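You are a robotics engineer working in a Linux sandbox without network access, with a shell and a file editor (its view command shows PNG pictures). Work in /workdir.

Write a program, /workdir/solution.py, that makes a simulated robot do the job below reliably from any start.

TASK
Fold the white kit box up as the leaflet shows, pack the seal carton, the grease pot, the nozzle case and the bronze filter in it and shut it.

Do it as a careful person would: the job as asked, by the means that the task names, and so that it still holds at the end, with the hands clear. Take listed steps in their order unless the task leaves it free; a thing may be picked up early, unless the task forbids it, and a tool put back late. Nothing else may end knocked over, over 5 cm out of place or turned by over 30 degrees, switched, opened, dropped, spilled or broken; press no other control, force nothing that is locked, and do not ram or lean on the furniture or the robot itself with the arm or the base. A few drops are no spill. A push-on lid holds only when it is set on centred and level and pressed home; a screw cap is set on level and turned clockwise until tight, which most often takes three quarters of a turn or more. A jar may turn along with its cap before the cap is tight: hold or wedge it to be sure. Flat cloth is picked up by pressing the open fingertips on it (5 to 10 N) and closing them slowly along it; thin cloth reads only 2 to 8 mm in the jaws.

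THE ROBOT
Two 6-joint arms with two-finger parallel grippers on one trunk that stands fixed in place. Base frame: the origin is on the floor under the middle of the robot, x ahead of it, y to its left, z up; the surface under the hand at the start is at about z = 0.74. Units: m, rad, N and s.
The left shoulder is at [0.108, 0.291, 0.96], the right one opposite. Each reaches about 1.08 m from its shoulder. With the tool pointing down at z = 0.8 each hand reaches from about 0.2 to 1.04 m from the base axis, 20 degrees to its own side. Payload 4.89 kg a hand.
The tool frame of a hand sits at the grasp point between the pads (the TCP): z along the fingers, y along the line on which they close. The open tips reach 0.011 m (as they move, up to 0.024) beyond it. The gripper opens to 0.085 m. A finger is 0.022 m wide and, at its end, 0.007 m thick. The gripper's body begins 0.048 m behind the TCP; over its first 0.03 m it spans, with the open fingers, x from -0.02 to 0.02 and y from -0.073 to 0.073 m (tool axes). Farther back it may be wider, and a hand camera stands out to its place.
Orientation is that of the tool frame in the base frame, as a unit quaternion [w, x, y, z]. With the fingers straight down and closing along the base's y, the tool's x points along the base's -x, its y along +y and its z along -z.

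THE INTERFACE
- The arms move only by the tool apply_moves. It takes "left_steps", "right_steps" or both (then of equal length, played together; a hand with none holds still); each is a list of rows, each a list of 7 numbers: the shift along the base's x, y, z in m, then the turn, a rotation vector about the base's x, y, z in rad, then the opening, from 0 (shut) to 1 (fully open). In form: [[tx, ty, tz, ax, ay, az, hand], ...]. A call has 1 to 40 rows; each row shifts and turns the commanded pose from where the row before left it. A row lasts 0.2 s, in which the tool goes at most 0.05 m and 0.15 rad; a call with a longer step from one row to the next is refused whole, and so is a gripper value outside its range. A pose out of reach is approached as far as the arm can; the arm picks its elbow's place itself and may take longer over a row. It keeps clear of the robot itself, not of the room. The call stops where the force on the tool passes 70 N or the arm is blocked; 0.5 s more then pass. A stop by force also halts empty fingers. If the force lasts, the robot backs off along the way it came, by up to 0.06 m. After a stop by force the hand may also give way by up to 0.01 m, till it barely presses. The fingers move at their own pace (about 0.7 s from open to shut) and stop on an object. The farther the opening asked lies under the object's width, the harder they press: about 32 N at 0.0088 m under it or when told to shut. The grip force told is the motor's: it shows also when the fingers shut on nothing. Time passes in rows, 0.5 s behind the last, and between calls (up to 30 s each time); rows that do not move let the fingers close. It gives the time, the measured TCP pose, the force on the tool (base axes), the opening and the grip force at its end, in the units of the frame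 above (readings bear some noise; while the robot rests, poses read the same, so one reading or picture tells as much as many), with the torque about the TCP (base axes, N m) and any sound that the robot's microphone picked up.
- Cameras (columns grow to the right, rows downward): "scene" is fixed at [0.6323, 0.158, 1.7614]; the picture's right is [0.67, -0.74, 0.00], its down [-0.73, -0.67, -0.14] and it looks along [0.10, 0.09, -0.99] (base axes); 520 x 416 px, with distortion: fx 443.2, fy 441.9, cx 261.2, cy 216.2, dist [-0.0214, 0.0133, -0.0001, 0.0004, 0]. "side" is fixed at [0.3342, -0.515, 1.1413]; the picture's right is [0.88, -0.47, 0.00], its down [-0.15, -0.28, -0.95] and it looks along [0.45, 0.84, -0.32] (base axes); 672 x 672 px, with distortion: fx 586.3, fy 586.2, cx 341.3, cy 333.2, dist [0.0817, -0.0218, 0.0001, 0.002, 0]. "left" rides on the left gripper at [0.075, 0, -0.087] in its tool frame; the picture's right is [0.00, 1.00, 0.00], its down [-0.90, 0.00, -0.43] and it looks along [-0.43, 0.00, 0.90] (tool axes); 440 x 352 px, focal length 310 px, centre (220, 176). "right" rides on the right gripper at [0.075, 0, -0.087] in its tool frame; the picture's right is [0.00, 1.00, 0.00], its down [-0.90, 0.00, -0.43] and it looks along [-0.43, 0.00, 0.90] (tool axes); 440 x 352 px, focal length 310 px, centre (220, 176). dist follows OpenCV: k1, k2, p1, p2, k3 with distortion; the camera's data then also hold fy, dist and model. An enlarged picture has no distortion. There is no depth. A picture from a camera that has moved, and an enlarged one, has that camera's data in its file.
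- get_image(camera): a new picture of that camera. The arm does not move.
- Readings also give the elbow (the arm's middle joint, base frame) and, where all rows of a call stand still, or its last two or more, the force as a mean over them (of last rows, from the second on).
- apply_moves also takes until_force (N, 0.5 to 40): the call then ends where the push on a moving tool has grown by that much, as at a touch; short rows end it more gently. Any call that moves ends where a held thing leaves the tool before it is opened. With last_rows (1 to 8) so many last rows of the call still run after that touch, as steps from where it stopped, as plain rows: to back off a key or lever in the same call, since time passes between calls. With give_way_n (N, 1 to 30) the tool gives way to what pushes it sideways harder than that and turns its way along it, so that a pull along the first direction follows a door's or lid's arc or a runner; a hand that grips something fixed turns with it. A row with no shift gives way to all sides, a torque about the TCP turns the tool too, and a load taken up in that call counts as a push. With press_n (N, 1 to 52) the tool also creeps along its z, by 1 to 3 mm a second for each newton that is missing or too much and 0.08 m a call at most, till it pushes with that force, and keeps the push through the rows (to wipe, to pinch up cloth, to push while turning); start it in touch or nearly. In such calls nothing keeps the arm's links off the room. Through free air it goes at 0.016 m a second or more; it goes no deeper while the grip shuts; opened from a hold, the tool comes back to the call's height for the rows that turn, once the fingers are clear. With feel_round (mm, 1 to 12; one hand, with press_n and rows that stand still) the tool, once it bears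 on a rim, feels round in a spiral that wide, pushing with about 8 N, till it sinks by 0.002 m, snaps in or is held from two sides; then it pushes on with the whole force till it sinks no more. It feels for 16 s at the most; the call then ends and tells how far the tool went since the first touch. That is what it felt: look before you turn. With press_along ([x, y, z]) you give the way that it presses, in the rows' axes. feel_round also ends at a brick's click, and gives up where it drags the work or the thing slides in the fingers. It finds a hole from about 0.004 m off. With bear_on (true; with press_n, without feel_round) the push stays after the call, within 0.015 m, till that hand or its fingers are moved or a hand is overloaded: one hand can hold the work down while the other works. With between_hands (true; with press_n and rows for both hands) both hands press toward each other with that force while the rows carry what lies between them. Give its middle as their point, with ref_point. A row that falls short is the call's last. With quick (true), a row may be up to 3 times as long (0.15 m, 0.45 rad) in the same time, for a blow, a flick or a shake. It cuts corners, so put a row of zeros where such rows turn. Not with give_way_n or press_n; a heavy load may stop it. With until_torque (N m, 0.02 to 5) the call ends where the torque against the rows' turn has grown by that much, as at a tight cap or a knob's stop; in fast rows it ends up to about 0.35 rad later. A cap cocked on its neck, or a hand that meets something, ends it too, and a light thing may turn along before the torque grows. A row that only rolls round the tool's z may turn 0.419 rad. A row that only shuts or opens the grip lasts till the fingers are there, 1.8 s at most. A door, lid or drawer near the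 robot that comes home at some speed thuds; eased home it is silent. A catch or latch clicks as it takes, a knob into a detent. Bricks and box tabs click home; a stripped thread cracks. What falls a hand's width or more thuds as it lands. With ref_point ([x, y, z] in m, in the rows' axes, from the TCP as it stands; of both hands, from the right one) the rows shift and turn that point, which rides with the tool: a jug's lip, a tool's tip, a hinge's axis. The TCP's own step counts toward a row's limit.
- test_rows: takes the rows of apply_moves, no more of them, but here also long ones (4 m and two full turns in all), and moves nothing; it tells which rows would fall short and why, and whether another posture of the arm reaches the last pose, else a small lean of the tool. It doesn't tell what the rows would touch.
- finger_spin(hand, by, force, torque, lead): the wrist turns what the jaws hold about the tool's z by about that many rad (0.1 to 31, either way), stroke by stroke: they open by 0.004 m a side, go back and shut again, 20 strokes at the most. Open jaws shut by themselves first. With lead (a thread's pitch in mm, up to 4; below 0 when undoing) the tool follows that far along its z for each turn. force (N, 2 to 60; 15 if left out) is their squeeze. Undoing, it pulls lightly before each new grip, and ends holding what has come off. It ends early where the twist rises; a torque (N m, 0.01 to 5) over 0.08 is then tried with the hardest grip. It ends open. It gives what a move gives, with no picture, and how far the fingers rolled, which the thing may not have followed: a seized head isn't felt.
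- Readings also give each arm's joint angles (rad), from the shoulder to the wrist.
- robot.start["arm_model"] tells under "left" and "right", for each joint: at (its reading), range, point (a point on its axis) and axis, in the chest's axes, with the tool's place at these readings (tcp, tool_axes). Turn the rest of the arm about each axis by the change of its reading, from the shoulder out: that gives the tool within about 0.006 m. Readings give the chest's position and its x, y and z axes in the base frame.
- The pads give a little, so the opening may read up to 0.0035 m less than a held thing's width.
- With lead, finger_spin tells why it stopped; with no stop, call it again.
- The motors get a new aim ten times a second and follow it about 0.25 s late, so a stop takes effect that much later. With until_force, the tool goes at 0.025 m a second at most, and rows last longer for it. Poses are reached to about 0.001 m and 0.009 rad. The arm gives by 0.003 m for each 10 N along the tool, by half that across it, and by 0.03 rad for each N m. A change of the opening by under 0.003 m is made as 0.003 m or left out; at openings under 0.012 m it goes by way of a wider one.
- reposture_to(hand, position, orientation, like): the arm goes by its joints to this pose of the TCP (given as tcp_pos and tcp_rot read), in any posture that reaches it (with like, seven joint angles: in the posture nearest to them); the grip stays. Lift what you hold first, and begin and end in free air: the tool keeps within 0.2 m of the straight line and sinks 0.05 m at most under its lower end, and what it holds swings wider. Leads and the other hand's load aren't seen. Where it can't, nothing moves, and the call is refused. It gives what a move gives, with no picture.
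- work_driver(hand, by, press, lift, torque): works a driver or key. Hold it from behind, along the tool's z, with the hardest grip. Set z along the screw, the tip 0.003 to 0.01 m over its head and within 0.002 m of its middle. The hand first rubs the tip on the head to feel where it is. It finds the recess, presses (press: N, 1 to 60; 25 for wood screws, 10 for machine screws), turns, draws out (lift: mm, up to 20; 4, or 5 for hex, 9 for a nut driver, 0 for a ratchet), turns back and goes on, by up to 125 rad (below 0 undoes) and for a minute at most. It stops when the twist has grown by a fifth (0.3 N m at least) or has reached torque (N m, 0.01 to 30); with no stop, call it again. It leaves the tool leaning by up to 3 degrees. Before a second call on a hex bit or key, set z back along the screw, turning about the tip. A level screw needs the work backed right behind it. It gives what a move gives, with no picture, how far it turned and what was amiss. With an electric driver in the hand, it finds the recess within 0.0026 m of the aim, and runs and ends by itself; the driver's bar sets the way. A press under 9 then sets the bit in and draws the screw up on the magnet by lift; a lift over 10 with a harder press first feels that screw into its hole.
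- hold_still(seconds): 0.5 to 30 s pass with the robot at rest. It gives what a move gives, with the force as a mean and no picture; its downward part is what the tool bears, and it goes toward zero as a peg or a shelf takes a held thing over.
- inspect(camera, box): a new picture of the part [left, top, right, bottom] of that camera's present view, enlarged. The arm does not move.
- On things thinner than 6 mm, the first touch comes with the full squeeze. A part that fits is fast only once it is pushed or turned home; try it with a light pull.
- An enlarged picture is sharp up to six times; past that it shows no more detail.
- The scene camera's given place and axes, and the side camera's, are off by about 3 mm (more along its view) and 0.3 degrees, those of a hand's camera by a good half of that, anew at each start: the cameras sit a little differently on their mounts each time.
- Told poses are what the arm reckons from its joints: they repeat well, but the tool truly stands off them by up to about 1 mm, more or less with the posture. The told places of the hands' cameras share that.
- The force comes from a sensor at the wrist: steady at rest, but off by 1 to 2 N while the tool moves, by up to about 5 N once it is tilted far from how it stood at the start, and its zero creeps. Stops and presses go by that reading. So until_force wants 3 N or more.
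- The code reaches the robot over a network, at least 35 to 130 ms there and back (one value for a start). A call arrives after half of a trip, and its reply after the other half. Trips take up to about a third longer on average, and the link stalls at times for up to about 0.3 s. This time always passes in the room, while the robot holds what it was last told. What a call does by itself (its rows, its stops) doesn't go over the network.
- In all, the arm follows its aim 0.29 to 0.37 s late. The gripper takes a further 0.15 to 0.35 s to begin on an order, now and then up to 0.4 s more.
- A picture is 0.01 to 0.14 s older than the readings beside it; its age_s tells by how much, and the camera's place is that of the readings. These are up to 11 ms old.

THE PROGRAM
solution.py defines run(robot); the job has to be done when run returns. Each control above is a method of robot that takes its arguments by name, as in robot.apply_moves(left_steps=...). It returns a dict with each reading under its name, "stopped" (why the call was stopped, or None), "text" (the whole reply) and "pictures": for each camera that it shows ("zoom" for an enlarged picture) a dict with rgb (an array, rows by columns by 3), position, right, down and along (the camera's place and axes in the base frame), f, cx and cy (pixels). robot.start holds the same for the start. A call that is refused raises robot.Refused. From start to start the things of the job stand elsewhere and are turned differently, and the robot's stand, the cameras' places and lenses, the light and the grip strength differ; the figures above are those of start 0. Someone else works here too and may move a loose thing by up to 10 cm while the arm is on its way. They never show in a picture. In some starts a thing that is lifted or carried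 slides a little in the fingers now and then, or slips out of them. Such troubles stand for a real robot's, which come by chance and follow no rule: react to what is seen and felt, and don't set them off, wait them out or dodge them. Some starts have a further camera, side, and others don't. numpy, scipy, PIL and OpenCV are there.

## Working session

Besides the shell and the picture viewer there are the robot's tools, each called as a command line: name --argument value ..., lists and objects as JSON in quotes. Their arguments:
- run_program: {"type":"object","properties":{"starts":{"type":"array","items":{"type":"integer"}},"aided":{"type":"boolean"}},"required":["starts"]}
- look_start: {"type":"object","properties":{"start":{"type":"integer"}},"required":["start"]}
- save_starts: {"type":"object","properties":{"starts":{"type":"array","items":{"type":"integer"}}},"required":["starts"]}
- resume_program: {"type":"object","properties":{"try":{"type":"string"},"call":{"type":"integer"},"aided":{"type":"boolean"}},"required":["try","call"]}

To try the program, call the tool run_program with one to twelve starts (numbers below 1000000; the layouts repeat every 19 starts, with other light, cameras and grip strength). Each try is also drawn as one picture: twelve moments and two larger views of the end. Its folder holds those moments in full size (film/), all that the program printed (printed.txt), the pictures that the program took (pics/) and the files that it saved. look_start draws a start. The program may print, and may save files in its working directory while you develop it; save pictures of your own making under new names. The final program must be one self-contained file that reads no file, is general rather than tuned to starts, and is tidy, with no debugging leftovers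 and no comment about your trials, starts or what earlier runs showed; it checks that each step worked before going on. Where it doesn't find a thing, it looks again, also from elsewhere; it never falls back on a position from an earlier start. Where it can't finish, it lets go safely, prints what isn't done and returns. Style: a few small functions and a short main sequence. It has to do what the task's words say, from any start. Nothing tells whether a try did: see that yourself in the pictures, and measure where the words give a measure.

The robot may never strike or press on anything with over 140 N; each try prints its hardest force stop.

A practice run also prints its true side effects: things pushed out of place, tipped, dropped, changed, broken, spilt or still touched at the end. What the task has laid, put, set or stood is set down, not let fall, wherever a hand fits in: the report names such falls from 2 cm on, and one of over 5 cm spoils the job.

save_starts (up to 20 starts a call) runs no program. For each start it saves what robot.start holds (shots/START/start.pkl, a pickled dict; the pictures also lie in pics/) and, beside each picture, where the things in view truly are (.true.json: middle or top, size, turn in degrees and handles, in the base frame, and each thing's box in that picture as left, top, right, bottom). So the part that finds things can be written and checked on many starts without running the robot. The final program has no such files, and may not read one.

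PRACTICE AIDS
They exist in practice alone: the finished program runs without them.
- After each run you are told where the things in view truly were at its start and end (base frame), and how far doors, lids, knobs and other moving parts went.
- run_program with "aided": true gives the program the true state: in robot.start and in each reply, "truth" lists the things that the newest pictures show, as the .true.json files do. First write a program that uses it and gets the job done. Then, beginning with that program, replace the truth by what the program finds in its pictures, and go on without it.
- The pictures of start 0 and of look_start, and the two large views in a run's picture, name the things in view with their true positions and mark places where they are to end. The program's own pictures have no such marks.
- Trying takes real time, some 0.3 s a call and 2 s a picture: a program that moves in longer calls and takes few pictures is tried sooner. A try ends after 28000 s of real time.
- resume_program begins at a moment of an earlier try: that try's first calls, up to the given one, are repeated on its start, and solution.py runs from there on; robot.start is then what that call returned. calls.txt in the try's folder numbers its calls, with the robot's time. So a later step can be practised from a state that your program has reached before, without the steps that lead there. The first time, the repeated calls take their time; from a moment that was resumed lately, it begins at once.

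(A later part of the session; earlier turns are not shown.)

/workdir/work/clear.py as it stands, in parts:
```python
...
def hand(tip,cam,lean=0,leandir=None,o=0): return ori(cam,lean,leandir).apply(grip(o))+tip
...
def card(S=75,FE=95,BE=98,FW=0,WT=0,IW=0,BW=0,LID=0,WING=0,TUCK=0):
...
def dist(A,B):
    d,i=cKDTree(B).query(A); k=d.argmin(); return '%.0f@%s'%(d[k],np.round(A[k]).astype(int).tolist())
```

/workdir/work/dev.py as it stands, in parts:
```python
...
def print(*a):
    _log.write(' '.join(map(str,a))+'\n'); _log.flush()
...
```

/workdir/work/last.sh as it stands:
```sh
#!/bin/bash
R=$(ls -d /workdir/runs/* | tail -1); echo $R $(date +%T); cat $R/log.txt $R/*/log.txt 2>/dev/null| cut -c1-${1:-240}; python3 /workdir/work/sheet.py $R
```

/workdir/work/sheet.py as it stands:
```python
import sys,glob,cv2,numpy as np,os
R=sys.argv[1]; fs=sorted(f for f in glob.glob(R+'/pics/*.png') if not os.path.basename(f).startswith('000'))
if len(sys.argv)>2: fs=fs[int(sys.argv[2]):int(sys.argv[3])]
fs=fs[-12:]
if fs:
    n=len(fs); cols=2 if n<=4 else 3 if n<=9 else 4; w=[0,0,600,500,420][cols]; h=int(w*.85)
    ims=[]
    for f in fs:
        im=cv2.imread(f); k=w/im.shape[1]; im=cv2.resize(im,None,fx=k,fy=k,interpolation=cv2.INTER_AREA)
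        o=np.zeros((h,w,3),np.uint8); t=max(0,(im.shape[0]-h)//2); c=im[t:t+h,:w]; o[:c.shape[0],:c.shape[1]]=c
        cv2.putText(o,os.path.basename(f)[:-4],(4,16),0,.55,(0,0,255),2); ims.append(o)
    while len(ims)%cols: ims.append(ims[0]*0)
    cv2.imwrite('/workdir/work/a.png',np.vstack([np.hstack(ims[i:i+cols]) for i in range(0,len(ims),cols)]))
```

```bash
cd /workdir; work/last.sh 160 | grep -v 'bite\|^   cmd\|arc\|over\|pre\|held'
```

```text
/workdir/runs/028_start6 07:43:20
  36.8 wait | box(2 1 1 y-89 t0) RS=152 RFE=-51 RBE=-51
  rest cmd 30.0 30.0 at 29.1 30.1 F -0.0 -0.1 RS=90 RFE=-26 RBE=-26 [0.509, 0.196, 0.741] 
  46.0 ear | R (-32.4 -67.0 12.4) e(-0.4 -1.1 -0.4) F(-0.3 0.5 -0.3) g0.0 | box(2 0 1 y-89 t0) RFE=167 RS=85 RBE=-26
  47.9 rest | R (-97.5 -59.7 64.9) e(-0.5 -0.7 0.1) F(0.4 0.1 -0.4) g0.0 | box(2 0 1 y-89 t0) RFE=86 RS=85 RBE=-26
  53.6 ear | R (33.2 -66.9 11.8) e(-0.4 -1.1 0.2) F(-0.3 0.3 0.2) g0.0 | box(2 0 1 y-89 t0) RBE=169 RS=85 RFE=86
  55.5 rest | R (98.4 -59.6 65.0) e(-0.4 -0.8 -0.0) F(0.0 0.5 0.0) g0.0 | box(2 0 1 y-89 t0) RBE=87 RS=85
  58.6 push | R (-0.3 -98.3 24.6) e(0.3 1.6 0.4) F(-0.6 -9.0 -0.3) g0.0 | box(2 0 1 y-89 t0) RS=92 RFE=86 RBE=87
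  59.7 upright | R (-0.2 -116.7 64.9) e(0.2 -1.2 0.1) F(-0.3 0.6 -0.4) g0.0 | box(2 0 1 y-89 t0) RS=91 RFE=86 RBE=87
       snap 25 side RS=91 RFE=86 RBE=87
 100.6 wait | box(2 -24 1 y-88 t0) LS=1 RS=90 RFE=86 RBE=87 stops so far: 1, the hardest at 70 N
  rest cmd 30.0 30.0 at 29.6 29.9 F -0.1 -0.3 RS=90 LS=1 RFE=86 RBE=87 [0.511, 0.171, 0.741] 
 109.8 ear | L (-32.8 67.7 12.1) e(0.1 0.4 -0.1) F(-0.6 -0.2 0.2) g0.0 | box(2 -24 1 y-88 t0) LS=1 RS=90 RFE=86 RBE=87 stops so far: 1, the hardest at 70 N
 111.7 rest | L (-98.0 60.3 64.9) e(0.1 0.3 0.1) F(0.2 -0.1 0.2) g0.0 | box(2 -24 1 y-88 t0) RS=90 RFE=86 RBE=87 LS=1 stops so far: 1, the hardest at 70 N
 117.4 ear | L (33.4 67.8 11.6) e(-0.6 0.3 0.4) F(-0.0 -0.5 0.5) g0.0 | box(2 -24 1 y-88 t0) LS=1 RS=90 RFE=86 RBE=87 stops so far: 1, the hardest at 70 N
 119.3 rest | L (98.1 60.6 64.5) e(-0.1 -0.1 0.5) F(-0.2 -0.4 0.2) g0.0 | box(2 -24 1 y-88 t0) RS=90 RFE=86 RBE=87 LS=1 stops so far: 1, the hardest at 70 N
 122.4 push | L (0.4 96.5 24.9) e(-0.4 -0.0 0.1) F(-0.4 -0.4 0.4) g0.0 | box(2 -24 1 y-88 t0) LS=1 RS=90 RFE=86 RBE=87 stops so far: 1, the hardest at 70 N
 123.6 upright | L (-0.1 117.7 64.4) e(0.1 0.4 0.6) F(-0.7 0.1 0.9) g0.0 | box(2 -24 1 y-88 t0) RS=90 RFE=86 RBE=87 LS=1 stops so far: 1, the hardest at 70 N
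  rest cmd 105.0 60.0 at 104.2 60.6 F 0.4 -0.1 IW=1 RBE=87 WT=11 LS=1 RS=89 FW=24 RFE=86 [0.512, 0.169, 0.741] 
 151.1 80 | R (-97.2 -9.9 67.4) e(-0.4 -0.2 0.2) F(-1.8 -1.3 -1.2) g0.0 | box(1 -2 1 y-88 t0) IW=6 WT=20 FW=67 RBE=87 RFE=88 LS=1 RS=89 stops so far: 1, the har
 152.5 roll | R (-79.4 -9.8 72.0) e(-0.6 -0.3 -0.0) F(-2.2 -1.1 -0.6) g0.0 | box(1 -2 1 y-88 t0) IW=6 WT=19 FW=80 RBE=87 RFE=89 LS=1 RS=89 stops so far: 1, the 
 153.6 roll | R (-65.5 -10.0 71.4) e(-0.5 -0.2 -0.4) F(-1.6 -0.2 0.2) g0.0 | box(1 -2 1 y-88 t0) IW=6 WT=19 FW=90 RBE=87 RFE=90 LS=1 RS=89 stops so far: 1, the 
 154.7 roll | R (-54.6 -10.1 66.2) e(0.4 0.1 -0.3) F(-5.2 -0.8 1.4) g0.0 | box(1 -2 1 y-88 t0) IW=10 WT=29 FW=92 RBE=87 RFE=111 LS=1 RS=88 stops so far: 1, the 
 155.9 roll | R (-44.2 -10.0 59.5) e(0.1 -0.1 -1.6) F(-4.8 -0.7 2.1) g0.0 | box(1 -2 1 y-88 t0) IW=10 WT=51 FW=92 RFE=113 RBE=87 LS=1 RS=88 stops so far: 1, the
 157.0 roll | R (-36.9 -10.0 49.6) e(-0.1 -0.0 -1.6) F(-3.0 0.6 3.1) g0.0 | box(1 -2 1 y-88 t0) IW=10 WT=73 FW=92 RFE=113 RBE=87 RS=88 LS=1 stops so far: 1, the
 158.2 roll | R (-35.1 -9.7 45.1) e(-0.0 -0.3 -5.2) F(-5.4 -0.9 9.5) g0.0 | box(1 -2 1 y-88 t0) IW=10 WT=81 FW=92 RFE=113 RBE=87 RS=88 LS=1 stops so far: 1, the
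 159.1 roll | R (-34.6 -9.7 43.3) e(-0.3 -0.3 -11.3) F(-8.5 -5.9 23.0) g0.0 | box(1 -2 1 y-88 t0) IW=13 WT=81 FW=92 RFE=113 RBE=87 RS=90 LS=1 stops so far: 1, t
 160.0 roll | R (-34.9 -9.6 41.5) e(-1.0 -0.4 -16.5) F(-7.4 -7.8 33.0) g0.0 | box(1 -2 1 y-88 t0) IW=20 WT=79 FW=92 RFE=113 RBE=87 RS=91 LS=1 stops so far: 1, t
Traceback (most recent call last):
  File "solution.py", line 95, in run
    try: main(robot)
         ~~~~^^^^^^^
  File "solution.py", line 201, in main
    assert d.r['right_ft_force'][2]<25
           ^^^^^^^^^^^^^^^^^^^^^^^^^^^
AssertionError
```

```bash
cd /workdir; sed -n '16,28p' runs/028_start6/log.txt | cut -c1-200; ls runs/028_start6/film; python3 -c "
import sys; sys.path.insert(0,'work')
from clear import *
C=card(S=91,FE=87,BE=87)
for H in [((0,55,3),90,15,None,.6),((0,50,3),90,15,None,.6),((0,45,3),90,15,None,.5),((0,45,3),90,18,None,.4),((0,50,3),90,15,None,.3),((0,40,3),90,20,None,.5)]:
    h=hand(*H); print(H,'sides',dist(h,C['sides']),[dist(hand(*W),h) for W in [((0,-46,17),-90,0,None,0),((66,-48,11),-90,0,None,0),((36,-62,11),-90,0,None,0)]])
"
```

```text
       snap 25 side RS=91 RFE=86 RBE=87
  bite cmd 40.8 -0.7 at 42.6 -0.6 F 6.5 3.2 RS=91 RBE=87 RFE=86 [0.51, 0.196, 0.741] 
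  bite cmd 36.4 -0.7 at 38.1 -0.2 F 6.2 2.6 RS=91 RBE=87 RFE=86 [0.51, 0.191, 0.741] 
  bite cmd 31.8 -0.7 at 33.3 -0.4 F 5.6 2.4 RS=91 RBE=87 RFE=86 [0.51, 0.186, 0.741] 
  bite cmd 27.1 -0.7 at 29.1 -0.3 F 5.4 2.9 RS=91 RBE=87 RFE=86 [0.51, 0.182, 0.741] 
  arc cmd 11.0 22.2 at 14.1 21.5 F 9.6 -1.7 LS=17 RS=91 RBE=87 RFE=86 BW=1 [0.511, 0.17, 0.745] 
   cmd 52.0 34.0 at 52.2 33.6 F -0.3 -0.3 RS=90 RFE=86 RBE=87 LS=1 [0.511, 0.171, 0.741] 
   cmd 54.0 12.0 at 53.6 11.6 F -0.0 -0.5 RS=90 RFE=86 RBE=87 LS=1 [0.511, 0.171, 0.741] 
  over cmd -30.0 15.3 at -31.1 15.0 F 0.8 -0.4 LS=1 RS=90 RFE=86 RBE=87 [0.511, 0.171, 0.741] 
 100.6 wait | box(2 -24 1 y-88 t0) LS=1 RS=90 RFE=86 RBE=87 stops so far: 1, the hardest at 70 N
  rest cmd 30.0 30.0 at 29.6 29.9 F -0.1 -0.3 RS=90 LS=1 RFE=86 RBE=87 [0.511, 0.171, 0.741] 
 109.8 ear | L (-32.8 67.7 12.1) e(0.1 0.4 -0.1) F(-0.6 -0.2 0.2) g0.0 | box(2 -24 1 y-88 t0) LS=1 RS=90 RFE=86 RBE=87 stops so far: 1, the hardest at 70 N
 111.7 rest | L (-98.0 60.3 64.9) e(0.1 0.3 0.1) F(0.2 -0.1 0.2) g0.0 | box(2 -24 1 y-88 t0) RS=90 RFE=86 RBE=87 LS=1 stops so far: 1, the hardest at 70 N
00_0s.png
01_11s.png
02_26s.png
03_43s.png
04_54s.png
05_65s.png
06_82s.png
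07_101s.png
08_114s.png
09_128s.png
10_145s.png
11_160s.png
((0, 55, 3), 90, 15, None, 0.6) sides 1@[-55, 86, 44] ['22@[18, 9, 128]', '38@[48, 7, 122]', '37@[18, -7, 122]']
((0, 50, 3), 90, 15, None, 0.6) sides 4@[45, 82, 47] ['17@[18, 9, 128]', '35@[48, 7, 122]', '32@[18, -7, 122]']
((0, 45, 3), 90, 15, None, 0.5) sides 9@[42, 77, 47] ['12@[18, 9, 128]', '33@[48, 7, 122]', '27@[18, -7, 122]']
((0, 45, 3), 90, 18, None, 0.4) sides 6@[39, 80, 47] ['18@[18, 9, 128]', '36@[48, 7, 126]', '34@[18, -7, 126]']
((0, 50, 3), 90, 15, None, 0.3) sides 4@[37, 82, 46] ['17@[18, 9, 128]', '35@[48, 7, 126]', '33@[18, -7, 126]']
((0, 40, 3), 90, 20, None, 0.5) sides 9@[40, 77, 49] ['17@[18, 9, 128]', '35@[48, 7, 126]', '33@[18, -7, 126]']
```

View /workdir/work/a.png

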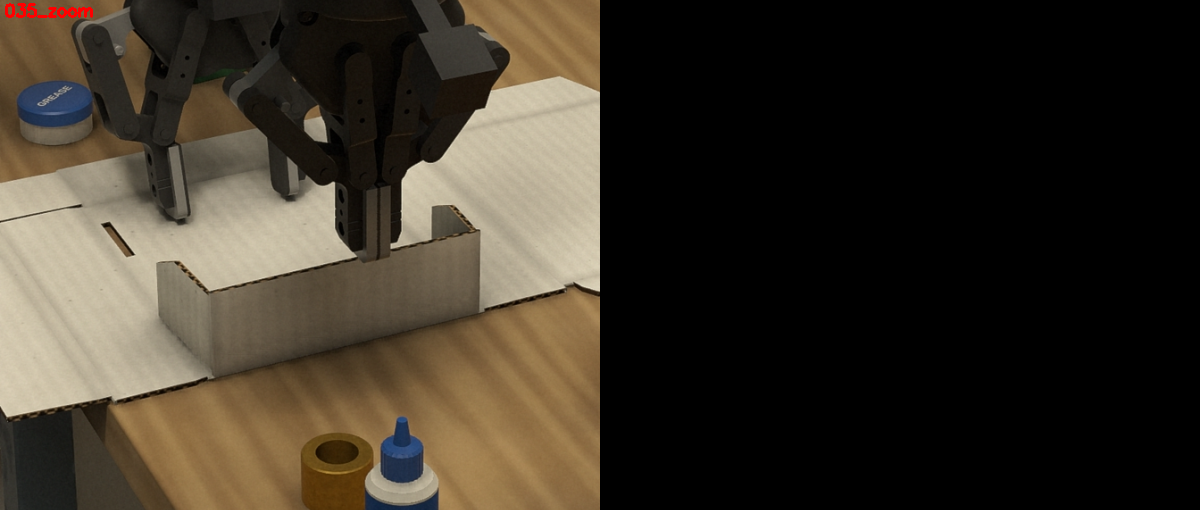

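```bash
cd /workdir; ls; ls work; cat work/dev.py; cat work/prim.py; cat work/fw.py; cat work/e1.py; cat work/last.sh
```

```text
pics
runs
shots
solution.py
start0
work
a.png
b.png
blank_raw.png
clear.py
dev.py
e1.py
fw.py
hand.py
last.sh
m0.png
m1.png
mont.py
prim.py
rect.py
sheet.py
import numpy as np, json
from scipy.spatial.transform import Rotation as Rot
MM=0.001
_log=open('log.txt','w')
def print(*a):
    _log.write(' '.join(map(str,a))+'\n'); _log.flush()
def quat2R(q): return Rot.from_quat([q[1],q[2],q[3],q[0]])
def rv(axis,deg): return Rot.from_rotvec(np.asarray(axis,float)*np.radians(deg))
DOWN=quat2R([0,0,1,0])
SHORT={'left front ear':'LFE','right front ear':'RFE','left back ear':'LBE','right back ear':'RBE','left side':'LS','right side':'RS','front wall':'FW','wall top':'WT','inner wall':'IW','back wall':'BW'}
class Dev:
    def __init__(s,robot):
        s.robot=robot; s.r=robot.start; s.cmd={}; s.T={}; s.n=0
        s.note(s.r)
        for h in ('left','right'):
            s.sync(h); s.cmd[h][2]=min(1,s.r[h+'_finger_gap']/0.085)
        s.table=0.74
        s.frame()
    def note(s,r):
        s.seen=[]
        for t in r.get('truth',[]): s.T[t['name']]=t; s.seen.append(t['name'])
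    def frame(s):
        t=s.T['white kit box']; s.O=np.array([t['centre'][0],t['centre'][1],s.table]); s.B=rv([0,0,1],t['yaw']+90)
    def W(s,x,y,z): return s.O+s.B.apply(np.array([x,y,z])*MM)
    def L(s,p): return s.B.inv().apply(np.asarray(p)-s.O)/MM
    def meas(s,h): return np.array(s.r[h+'_tcp_pos']),quat2R(s.r[h+'_tcp_rot'])
    def sync(s,h):
        p,R=s.meas(h); s.cmd[h]=[p,R,s.cmd[h][2] if h in s.cmd else 1]
    def ori(s,cam,lean=0,leandir=None):
        """camera side toward box-frame heading cam (deg); body leans toward leandir"""
        if leandir is None: leandir=cam
        a=np.radians(leandir)
        return s.B*rv([-np.sin(a),np.cos(a),0],lean)*rv([0,0,1],cam-180)*DOWN
    @staticmethod
    def reach(o):
        return np.interp(o,[0,.25,.5,.75,1],[.0242,.0244,.0225,.0182,.0111])
    def tip(s,x,y,z,R,o):
        return (s.W(x,y,z)-R.apply([0,0,s.reach(o)]),R,o)
    def at(s,x,y,z,R,o,tx=0,ty=0,tz=0):
        '''tool point (tx,ty,tz from the tips, mm) at box point'''
        return (s.W(x,y,z)-R.apply([tx*MM,ty*MM,s.reach(o)+tz*MM]),R,o)
    def rows(s,h,path,counts):
        p,R,o=s.cmd[h]; out=[]
        for (p1,R1,o1),n in zip(path,counts):
            d=(p1-p)/n; w=(R1*R.inv()).as_rotvec()/n
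            for i in range(n): out.append([*map(float,d),*map(float,w),float(o1)])
            p,R,o=p1,R1,o1
        return out
    def go(s,step=0.04,turn=0.14,tag='',quiet=False,**kw):
        paths={h:kw.pop(h) for h in ('left','right') if h in kw}
        paths={h:(v if isinstance(v,list) else [v]) for h,v in paths.items()}
        counts=None
        for h,path in paths.items():
            p,R,_=s.cmd[h]; c=[]
            for p1,R1,_ in path:
                c.append(max(1,int(np.ceil(max(np.linalg.norm(p1-p)/step,(R1*R.inv()).magnitude()/turn)-1e-6)))); p,R=p1,R1
            counts=c if counts is None else np.maximum(counts,c)
        rows={h:s.rows(h,path,counts) for h,path in paths.items()}
        for i in range(0,sum(counts),40):
            s.r=s.robot.apply_moves(**{h+'_steps':r[i:i+40] for h,r in rows.items()},**kw); s.note(s.r); s.n+=1
            if s.r['stopped']: break
        for h,path in paths.items():
            s.cmd[h]=list(path[-1])
            if s.r['stopped'] or 'press_n' in kw: s.sync(h)
        if not quiet: s.log(tag,paths)
        return s.r
    def shift(s,h,x,y,z,o=None):
        p,R,o0=s.cmd[h]; return (p+s.B.apply(np.array([x,y,z])*MM),R,o0 if o is None else o)
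    def angles(s):
        return ' '.join('%s=%.0f'%(SHORT.get(n[14:],n[14:]),s.T[n]['now']) for n in s.seen if 'now' in s.T[n] and abs(s.T[n]['now'])>0.6)
    def log(s,tag,hands=('left','right')):
        t=s.T['white kit box']; out='%6.1f %s'%(s.r.get('time_s',0),tag)
        for h in hands:
            p,R=s.meas(h); g=s.r[h+'_finger_gap']; tp=s.L(p+R.apply([0,0,s.reach(g/.085)])); F=s.B.inv().apply(s.r[h+'_ft_force'])
            e=s.B.inv().apply(s.cmd[h][0]-p)/MM
            out+=' | %s (%.1f %.1f %.1f) e(%.1f %.1f %.1f) F(%.1f %.1f %.1f) g%.1f'%(h[0].upper(),*tp,*e,*F,g/MM)
        b=s.L(t['centre'])
        out+=' | box(%.0f %.0f %.0f y%.0f t%.0f) %s'%(*b,t['yaw'],t['tilt'],s.angles())
        if s.r['stopped']: out+=' STOP:'+str(s.r['stopped'])[11:70]
        ex=[l for l in s.r['text'].split('\n') if not l.startswith(('left_','right_','time_s','chest','left joints','right joints','stopped','the call'))]
        print(out,*ex)
        if any('out of reach' in l for l in ex) and getattr(s,'strict',True): raise RuntimeError('reach')
    def proj(s,cam,P):
        c=s.robot.start['pictures'][cam] if cam in s.robot.start['pictures'] else s.cams[cam]
        d=np.asarray(P)-c['position']; return np.array([c['f']*(d@c['right'])/(d@c['along'])+c['cx'],c['f']*(d@c['down'])/(d@c['along'])+c['cy']]),c['f']/(d@c['along'])
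    def snap(s,cam='side',at=(0,0,30),half=0.16):
        if not hasattr(s,'cams'): s.cams={}
        if cam not in s.robot.start['pictures'] and cam not in s.cams: s.cams[cam]=s.robot.get_image(camera=cam)['pictures'][cam]
        q,k=s.proj(cam,s.W(*at)); w=half*k
        H,Wd=(672,672) if cam=='side' else (416,520)
        r=s.robot.inspect(camera=cam,box=[int(max(0,q[0]-w)),int(max(0,q[1]-w*H/Wd)),int(min(Wd,q[0]+w)),int(min(H,q[1]+w*H/Wd))]); s.note(r); s.n+=1
        print('       snap',s.n,cam,s.angles())
        return r
def run(robot):
    try: main(robot)
    except Exception:
        import traceback; print(traceback.format_exc()[-500:])
def unit(deg): return np.array([np.cos(np.radians(deg)),np.sin(np.radians(deg))])
def hold(d,h,x,y,cam,lean=15,o=0.6,force=30,leandir=None):
    R=d.ori(cam,lean,leandir)
    d.go(**{h:[d.tip(x,y,110,R,o),d.tip(x,y,12,R,o)]},quiet=True)
    d.go(**{h:d.shift(h,0,0,-20)},until_force=4,step=0.005,quiet=True)
    d.go(**{h:[d.shift(h,0,0,0)]*5},press_n=force,bear_on=True,quiet=True)
def up(d,h,z=110):
    p,R,o=d.cmd[h]; d.go(**{h:d.shift(h,0,0,max(0,z-d.L(p+R.apply([0,0,d.reach(o)]))[2]))},quiet=True)
class Flap:
    """hinge point (x,y), outward heading, length; worker pushes with the finger's narrow side"""
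    def __init__(s,d,h,hinge,out,L,face='back',cam=180):
        s.d,s.h,s.H,s.out,s.L=d,h,np.array(hinge,float),out,L; s.R=d.ori(out,0); s.t=(-11,0)
        if face=='back':
            s.R=d.ori(cam,0); s.t=(0,-6.5*np.sign(d.B.inv().apply(s.R.apply([0,1,0]))[:2]@unit(out)))
    def P(s,r,z):
        q=s.H+unit(s.out)*r; return s.d.at(q[0],q[1],z,s.R,0,*s.t)
    def st(s):
        d=s.d;p,R=d.meas(s.h); q=d.L(p+R.apply([s.t[0]*MM,s.t[1]*MM,d.reach(0)])); F=d.B.inv().apply(d.r[s.h+'_ft_force'])-s.F0
        return (q[:2]-s.H)@unit(s.out),q[2],F[:2]@unit(s.out),F[2]
    def rep(s,path,step=0.01,tag='',**kw):
        d=s.d; d.go(**{s.h:[s.P(*p) for p in path]},quiet=True,step=step,**kw)
        print('  %s cmd %.1f %.1f at %.1f %.1f F %.1f %.1f'%(tag,*path[-1],*s.st()),d.angles(),d.T['white kit box']['centre'],d.r['stopped'] or '')
    def peel(s,bite=16,to=50,slow=False):
        d=s.d;h=s.h
        d.go(**{h:[s.P(s.L+6,110),s.P(s.L+6,6)]},quiet=True)
        s.F0=d.B.inv().apply(d.r[h+'_ft_force'])
        d.go(**{h:d.shift(h,0,0,-15)},until_force=4,step=0.005,quiet=True)
        z0=s.st()[1]
        r=s.L-3; z0-=0.3
        for i in range(4):
            s.rep([(r,z0)],0.003,'bite')
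            F=s.st()[2]
            if F>bite-2: break
            r-=min(5,(bite-F)/2.6)
        L=s.st()[0]; b=L-r
        for lo,hi in ((4,to),) if not slow else [(a,a) for a in range(5,to+1,5)]:
            s.rep([(L*np.cos(a)-b,z0+L*np.sin(a)) for a in np.radians(np.arange(lo,hi+1,4))],0.004,'arc')
        assert s.st()[2]>2.5,'slipped'
    def pol(s,a,r):
        a=np.radians(a); return (r*np.cos(a)+1.5*np.sin(a),1.5+r*np.sin(a)-1.5*np.cos(a))
    def face(s,face,cam=180):
        d=s.d; s.R=d.ori(s.out,0); s.t=(-11,0)
        if face=='back':
            s.R=d.ori(cam,0); s.t=(0,-6.5*np.sign(d.B.inv().apply(s.R.apply([0,1,0]))[:2]@unit(s.out)))
def wait(d,t,tag='wait'):
    d.r=d.robot.hold_still(seconds=t); d.note(d.r); d.log(tag,[])
def away(d,h,sg):
    up(d,h,130); d.go(**{h:d.tip(0,sg*200,150,d.ori(180),0)},quiet=True)
def side(d,sg,secs=10):
    h,k=('left','right') if sg>0 else ('right','left')
    d.go(**{h:d.tip(0,sg*170,130,d.ori(180),0),k:d.tip(0,-sg*55,130,d.ori(-sg*90,15),.6)},quiet=True)
    hold(d,k,0,-sg*55,-sg*90)
    f=Flap(d,h,(0,sg*86.5),sg*90,43.8); f.peel(18,to=52)
    f.rep([(52,34)]); f.face('side'); f.rep([(54,34),(54,12)],0.04)
    f.rep([(28,14)]+[f.pol(a,33) for a in (60,75,90,105,120,135,145,158)],tag='over')
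    wait(d,secs); 
    f.rep([f.pol(a,33) for a in (140,120,100,80,60)]+[(30,30)],tag='rest')
def ear(d,sg,e,to=151,z=11):
    h='left' if sg>0 else 'right'; R=d.ori(sg*90); r=38
    def P(a,b,z=z): return d.tip(e*(66+a),sg*(86.5-b),z,R,0)
    arc=lambda A:[P(r*np.cos(a),r*np.sin(a),z+np.interp(a,[0,1.2,1.8,2.4],[0,3,3,1])) for a in np.radians(A)]
    d.go(**{h:[P(28,-48,65),P(28,-48)]},quiet=True)
    d.go(**{h:arc([-30,-10,10,30,50,70,90,110,125,to,to])},step=0.015,tag='ear')
    d.go(**{h:arc([120,95,70,40])+[P(32,26,65)]},step=0.03,tag='rest')
def upright(d,sg):
    h='left' if sg>0 else 'right'; R=d.ori(sg*90)
    d.go(**{h:[d.tip(0,sg*118,65,R,0),d.tip(0,sg*118,25,R,0)]},quiet=True)
    d.go(**{h:[d.tip(0,sg*96.5,25,R,0)]*2},step=.008,tag='push')
    d.go(**{h:[d.tip(0,sg*118,25,R,0),d.tip(0,sg*118,65,R,0)]},tag='upright')
def fI(d,x,z,lean=0,o=0,y=-10,t=6.5):
    """point t mm outside the +X finger's pad face, at its tip"""
    R=d.ori(-90,lean,180); sg=np.sign(d.B.inv().apply(R.apply([0,1,0]))[0])
    return d.at(x,y,z,R,o,0,sg*(t+o*42.5))
def fO(d,x,z,o,y=-10,lean=0):
    R=d.ori(-90,lean,180); sg=np.sign(d.B.inv().apply(R.apply([0,1,0]))[0])
    return d.at(x,y,z,R,o,0,-sg*(o*42.5))
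def main(robot):
    d=Dev(robot)
    side(d,-1); up(d,'right',65)
    ear(d,-1,-1); ear(d,-1,1); upright(d,-1); d.snap('side',(0,-40,20),0.14)
    up(d,'right'); up(d,'left'); d.sync('left'); d.frame()
    side(d,1); up(d,'left',65)
    ear(d,1,-1); ear(d,1,1); upright(d,1)
    up(d,'right'); up(d,'left'); d.sync('right'); d.frame()
    d.go(left=d.tip(22,60,130,d.ori(45,30),0),right=d.tip(-175,0,130,d.ori(-90),0),tag='pre')
    hold(d,'left',22,5,45,lean=30,o=0); d.log('held')
    f=Flap(d,'right',(-69,0),180,92,cam=-90)
    d.go(right=[f.P(100,60),f.P(100,-3)],quiet=True)
    f.F0=d.B.inv().apply(d.r['right_ft_force'])
    z0=-3; r=f.L-4
    for i in range(4):
        f.rep([(r,z0)],0.003,'bite')
        F=f.st()[2]
        if F>13-1.5: break
        r-=min(4,(13-F)/2.2)
    L=f.st()[0]; b=L-r
    A=np.radians([8,16,24,32,40,50,60,70]); l=L-np.minimum(2.5,.07*np.degrees(A))
    f.rep(list(zip(l*np.cos(A)-b,z0+l*np.sin(A))),0.004,'arc')
    f.rep([(50,76),(75,60),(105,60)],tag='rest')
    d.go(right=[fI(d,-165,28,t=13)],quiet=True)
    d.go(right=[fI(d,-69-90*np.cos(a),90*np.sin(a)-21,t=13) for a in np.radians([37,50,65,80])],step=.012,tag='80')
    for x,z,ln in ((-80,72,3),(-66,71,6),(-54,66,10),(-44,58,10),(-37,48,10),(-35,40,10),(-35,32,8),(-36,25,5)):
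        d.go(right=fI(d,x,z,ln,t=0),step=.008,tag='roll')
        assert d.r['right_ft_force'][2]<25
    d.snap('side',(-40,0,30),0.12)
    wait(d,8)
    d.go(right=[fI(d,x,z,10,t=0) for x,z in ((-37,45),(-50,70),(-80,90),(-100,110))],step=.01,tag='rest')
    d.snap('side',(-40,0,30),0.12)
#!/bin/bash
R=$(ls -d /workdir/runs/* | tail -1); echo $R $(date +%T); cat $R/log.txt $R/*/log.txt 2>/dev/null| cut -c1-${1:-240}; python3 /workdir/work/sheet.py $R
```

```bash
cd /workdir; cat work/clear.py; cat work/rect.py; ls tries | tail -3 2>/dev/null; ls shots/0 shots/0/pics
```

```text
"""rough gripper model (mm, origin at finger tips, z toward tips) for clearance checks in the box frame"""
import numpy as np
from scipy.spatial import cKDTree
from scipy.spatial.transform import Rotation as Rot
def rv(axis,deg): return Rot.from_rotvec(np.asarray(axis,float)*np.radians(deg))
DOWN=Rot.from_quat([0,1,0,0])
def ori(cam,lean=0,leandir=None):
    a=np.radians(cam if leandir is None else leandir); return rv([-np.sin(a),np.cos(a),0],lean)*rv([0,0,1],cam-180)*DOWN
def box(x0,x1,y0,y1,z0,z1,s=3):
    g=np.meshgrid(*[np.linspace(a,b,max(2,int(abs(b-a)/s)+1)) for a,b in ((x0,x1),(y0,y1),(z0,z1))]); return np.stack([v.ravel() for v in g],1)
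def link(p,q,hw,r=6):
    t=np.linspace(0,1,16)[:,None]; c=np.array(p)*(1-t)+np.array(q)*t
    a=np.linspace(0,2*np.pi,8,endpoint=False); c=(c[:,None]+r*np.stack([np.cos(a),np.sin(a)],1)).reshape(-1,2)
    return np.array([[x,y,z] for x in np.linspace(-hw,hw,7) for y,z in c])
def grip(o):
    g=o*42.5; T=np.interp(o,[0,.25,.5,.75,1],[24.2,24.4,22.5,18.2,11.1])
    cj=(55.2+7*o**.6,-(T+63.4+24*o)); fj=(25.5+g,-51)
    f=np.vstack([box(-11,11,g,g+6.5,-37.5,0),box(-7,7,g+6.5,g+13,-37,-6.4),link((g+8,-40),fj,13.5,5),link(fj,(13.2,-(T+77.4)),19.5,5),link((fj[0]+5,-56),cj,10),link(cj,(30.6,-(T+83.4)),8)])
    a=np.linspace(0,2*np.pi,60); cyl=np.array([[r*np.cos(b),r*np.sin(b),-z] for r,z in [(38,z) for z in np.arange(T+100,T+150,4)]+[(42,z) for z in np.arange(T+150,T+300,6)] for b in a])
    return np.vstack([f,f*[1,-1,1],box(-20,20,-30,30,-T-80,-T-48,4),box(-30,30,-37,37,-T-105,-T-78,4),cyl,box(65,100,-15,15,-T-120,-T-87,4),box(30,65,-15,15,-T-125,-T-105,4),box(-55,-30,-18,18,-T-125,-T-87,4)])
def hand(tip,cam,lean=0,leandir=None,o=0): return ori(cam,lean,leandir).apply(grip(o))+tip
def panel(P,s=2):
    import cv2
    P=np.array(P,float); g=box(P[:,0].min(),P[:,0].max(),P[:,1].min(),P[:,1].max(),0,0,s); g=g[::2]
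    g=g[[cv2.pointPolygonTest(P.astype(np.float32),(float(x),float(y)),False)>=0 for x,y,_ in g]]; g[:,2]=1.5; return g
def turn(P,pt,axis,deg): return rv(axis,deg).apply(P-pt)+pt
def card(S=75,FE=95,BE=98,FW=0,WT=0,IW=0,BW=0,LID=0,WING=0,TUCK=0):
    fe=turn(panel([(-66,90.3),(-66,128.5),(-102.5,128.5),(-122.3,118.5),(-122.3,90.3)]),[-66,0,1.5],[0,1,0],FE)
    be=turn(panel([(66,90.3),(66,128.5),(97,128.5),(117,118.5),(117,90.3)]),[66,0,1.5],[0,-1,0],BE)
    sd=turn(np.vstack([fe,be,panel([(-66.7,86.5),(66.7,86.5),(66.7,130.3),(-66.7,130.3)])]),[0,86.5,1.5],[1,0,0],S)
    R=lambda a,b,w:panel([(a,-w),(b,-w),(b,w),(a,w)])
    f=turn(R(-164,-119.4,83),[-119.4,0,1.5],[0,1,0],IW); f=turn(np.vstack([f,R(-119.4,-112,84)]),[-112,0,1.5],[0,1,0],WT); f=turn(np.vstack([f,R(-112,-69,88.5)]),[-69,0,1.5],[0,1,0],FW)
    w=turn(panel([(119.5,82),(126,96),(143,110),(158,118),(222,118),(235,82)]),[0,82,1.5],[1,0,0],WING)
    t=turn(panel([(241,-77.5),(277,-66),(277,66),(241,77.5)]),[241,0,1.5],[0,-1,0],TUCK)
    l=turn(np.vstack([w,w*[1,-1,1],t,R(113,241,83)]),[113,0,1.5],[0,-1,0],LID); l=turn(np.vstack([l,R(69,113,87)]),[69,0,1.5],[0,-1,0],BW)
    return dict(sides=np.vstack([sd,sd*[1,-1,1]]),front=f,lid=l)
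def dist(A,B):
    d,i=cKDTree(B).query(A); k=d.argmin(); return '%.0f@%s'%(d[k],np.round(A[k]).astype(int).tolist())
import cv2,json,numpy as np,glob
def load(p):
    c=json.load(open(p[:-4]+'.json')); c['bgr']=cv2.imread(p); return c
def proj(c,P):
    d=np.asarray(P,float)-np.array(c['position'])
    x=d@np.array(c['right']);y=d@np.array(c['down']);z=d@np.array(c['along'])
    x=x/z;y=y/z
    if 'dist' in c:
        k1,k2,p1,p2,k3=c['dist'];r2=x*x+y*y;k=1+k1*r2+k2*r2*r2+k3*r2**3
        x,y=x*k+2*p1*x*y+p2*(r2+2*x*x),y*k+p1*(r2+2*y*y)+2*p2*x*y
    return np.stack([c['f']*x+c['cx'],c.get('fy',c['f'])*y+c['cy']],-1)
if __name__=='__main__':
    yaw=np.radians(-105+90); O=np.array([0.767,0.197])
    u=np.array([np.cos(yaw),np.sin(yaw)]);v=np.array([-u[1],u[0]])
    res=0.00025
    U,V=np.meshgrid(np.arange(-0.19,0.30,res),np.arange(0.15,-0.15,-res))
    P=np.dstack([O[0]+U*u[0]+V*v[0],O[1]+U*u[1]+V*v[1],U*0+0.743])
    acc=np.zeros(U.shape+(3,));W=np.zeros(U.shape)
    for i in range(1,8):
        c=load(f'runs/003_start0/pics/{i:03d}_zoom.png'); q=proj(c,P).astype(np.float32)
        h,w=c['bgr'].shape[:2]
        im=cv2.remap(c['bgr'],q[...,0]-.5,q[...,1]-.5,cv2.INTER_CUBIC)
        wt=np.clip(np.minimum(np.minimum(q[...,0],w-q[...,0]),np.minimum(q[...,1],h-q[...,1]))-2,0,None)
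        acc+=im*wt[...,None];W+=wt
    im=(acc/np.maximum(W,1e-6)[...,None]).astype(np.uint8)
    cv2.imwrite('work/blank_raw.png',im)
    for x in np.arange(-0.18,0.3,0.02):
        X=int(round((x+0.19)/res)); cv2.line(im,(X,0),(X,15),(0,0,255),1); cv2.putText(im,'%d'%round(x*1000),(X-15,30),0,0.5,(0,0,255))
    for y in np.arange(-0.14,0.15,0.02):
        Y=int(round((0.15-y)/res)); cv2.line(im,(0,Y),(15,Y),(0,0,255),1); cv2.putText(im,'%d'%round(y*1000),(17,Y+5),0,0.5,(0,0,255))
    cv2.imwrite('work/a.png',im)
shots/0:
pics
start.pkl

shots/0/pics:
000_left.json
000_left.png
000_left.true.json
000_right.json
000_right.png
000_right.true.json
000_scene.json
000_scene.png
000_scene.true.json
000_side.json
000_side.png
000_side.true.jsonls: cannot access 'tries': No such file or directory
```

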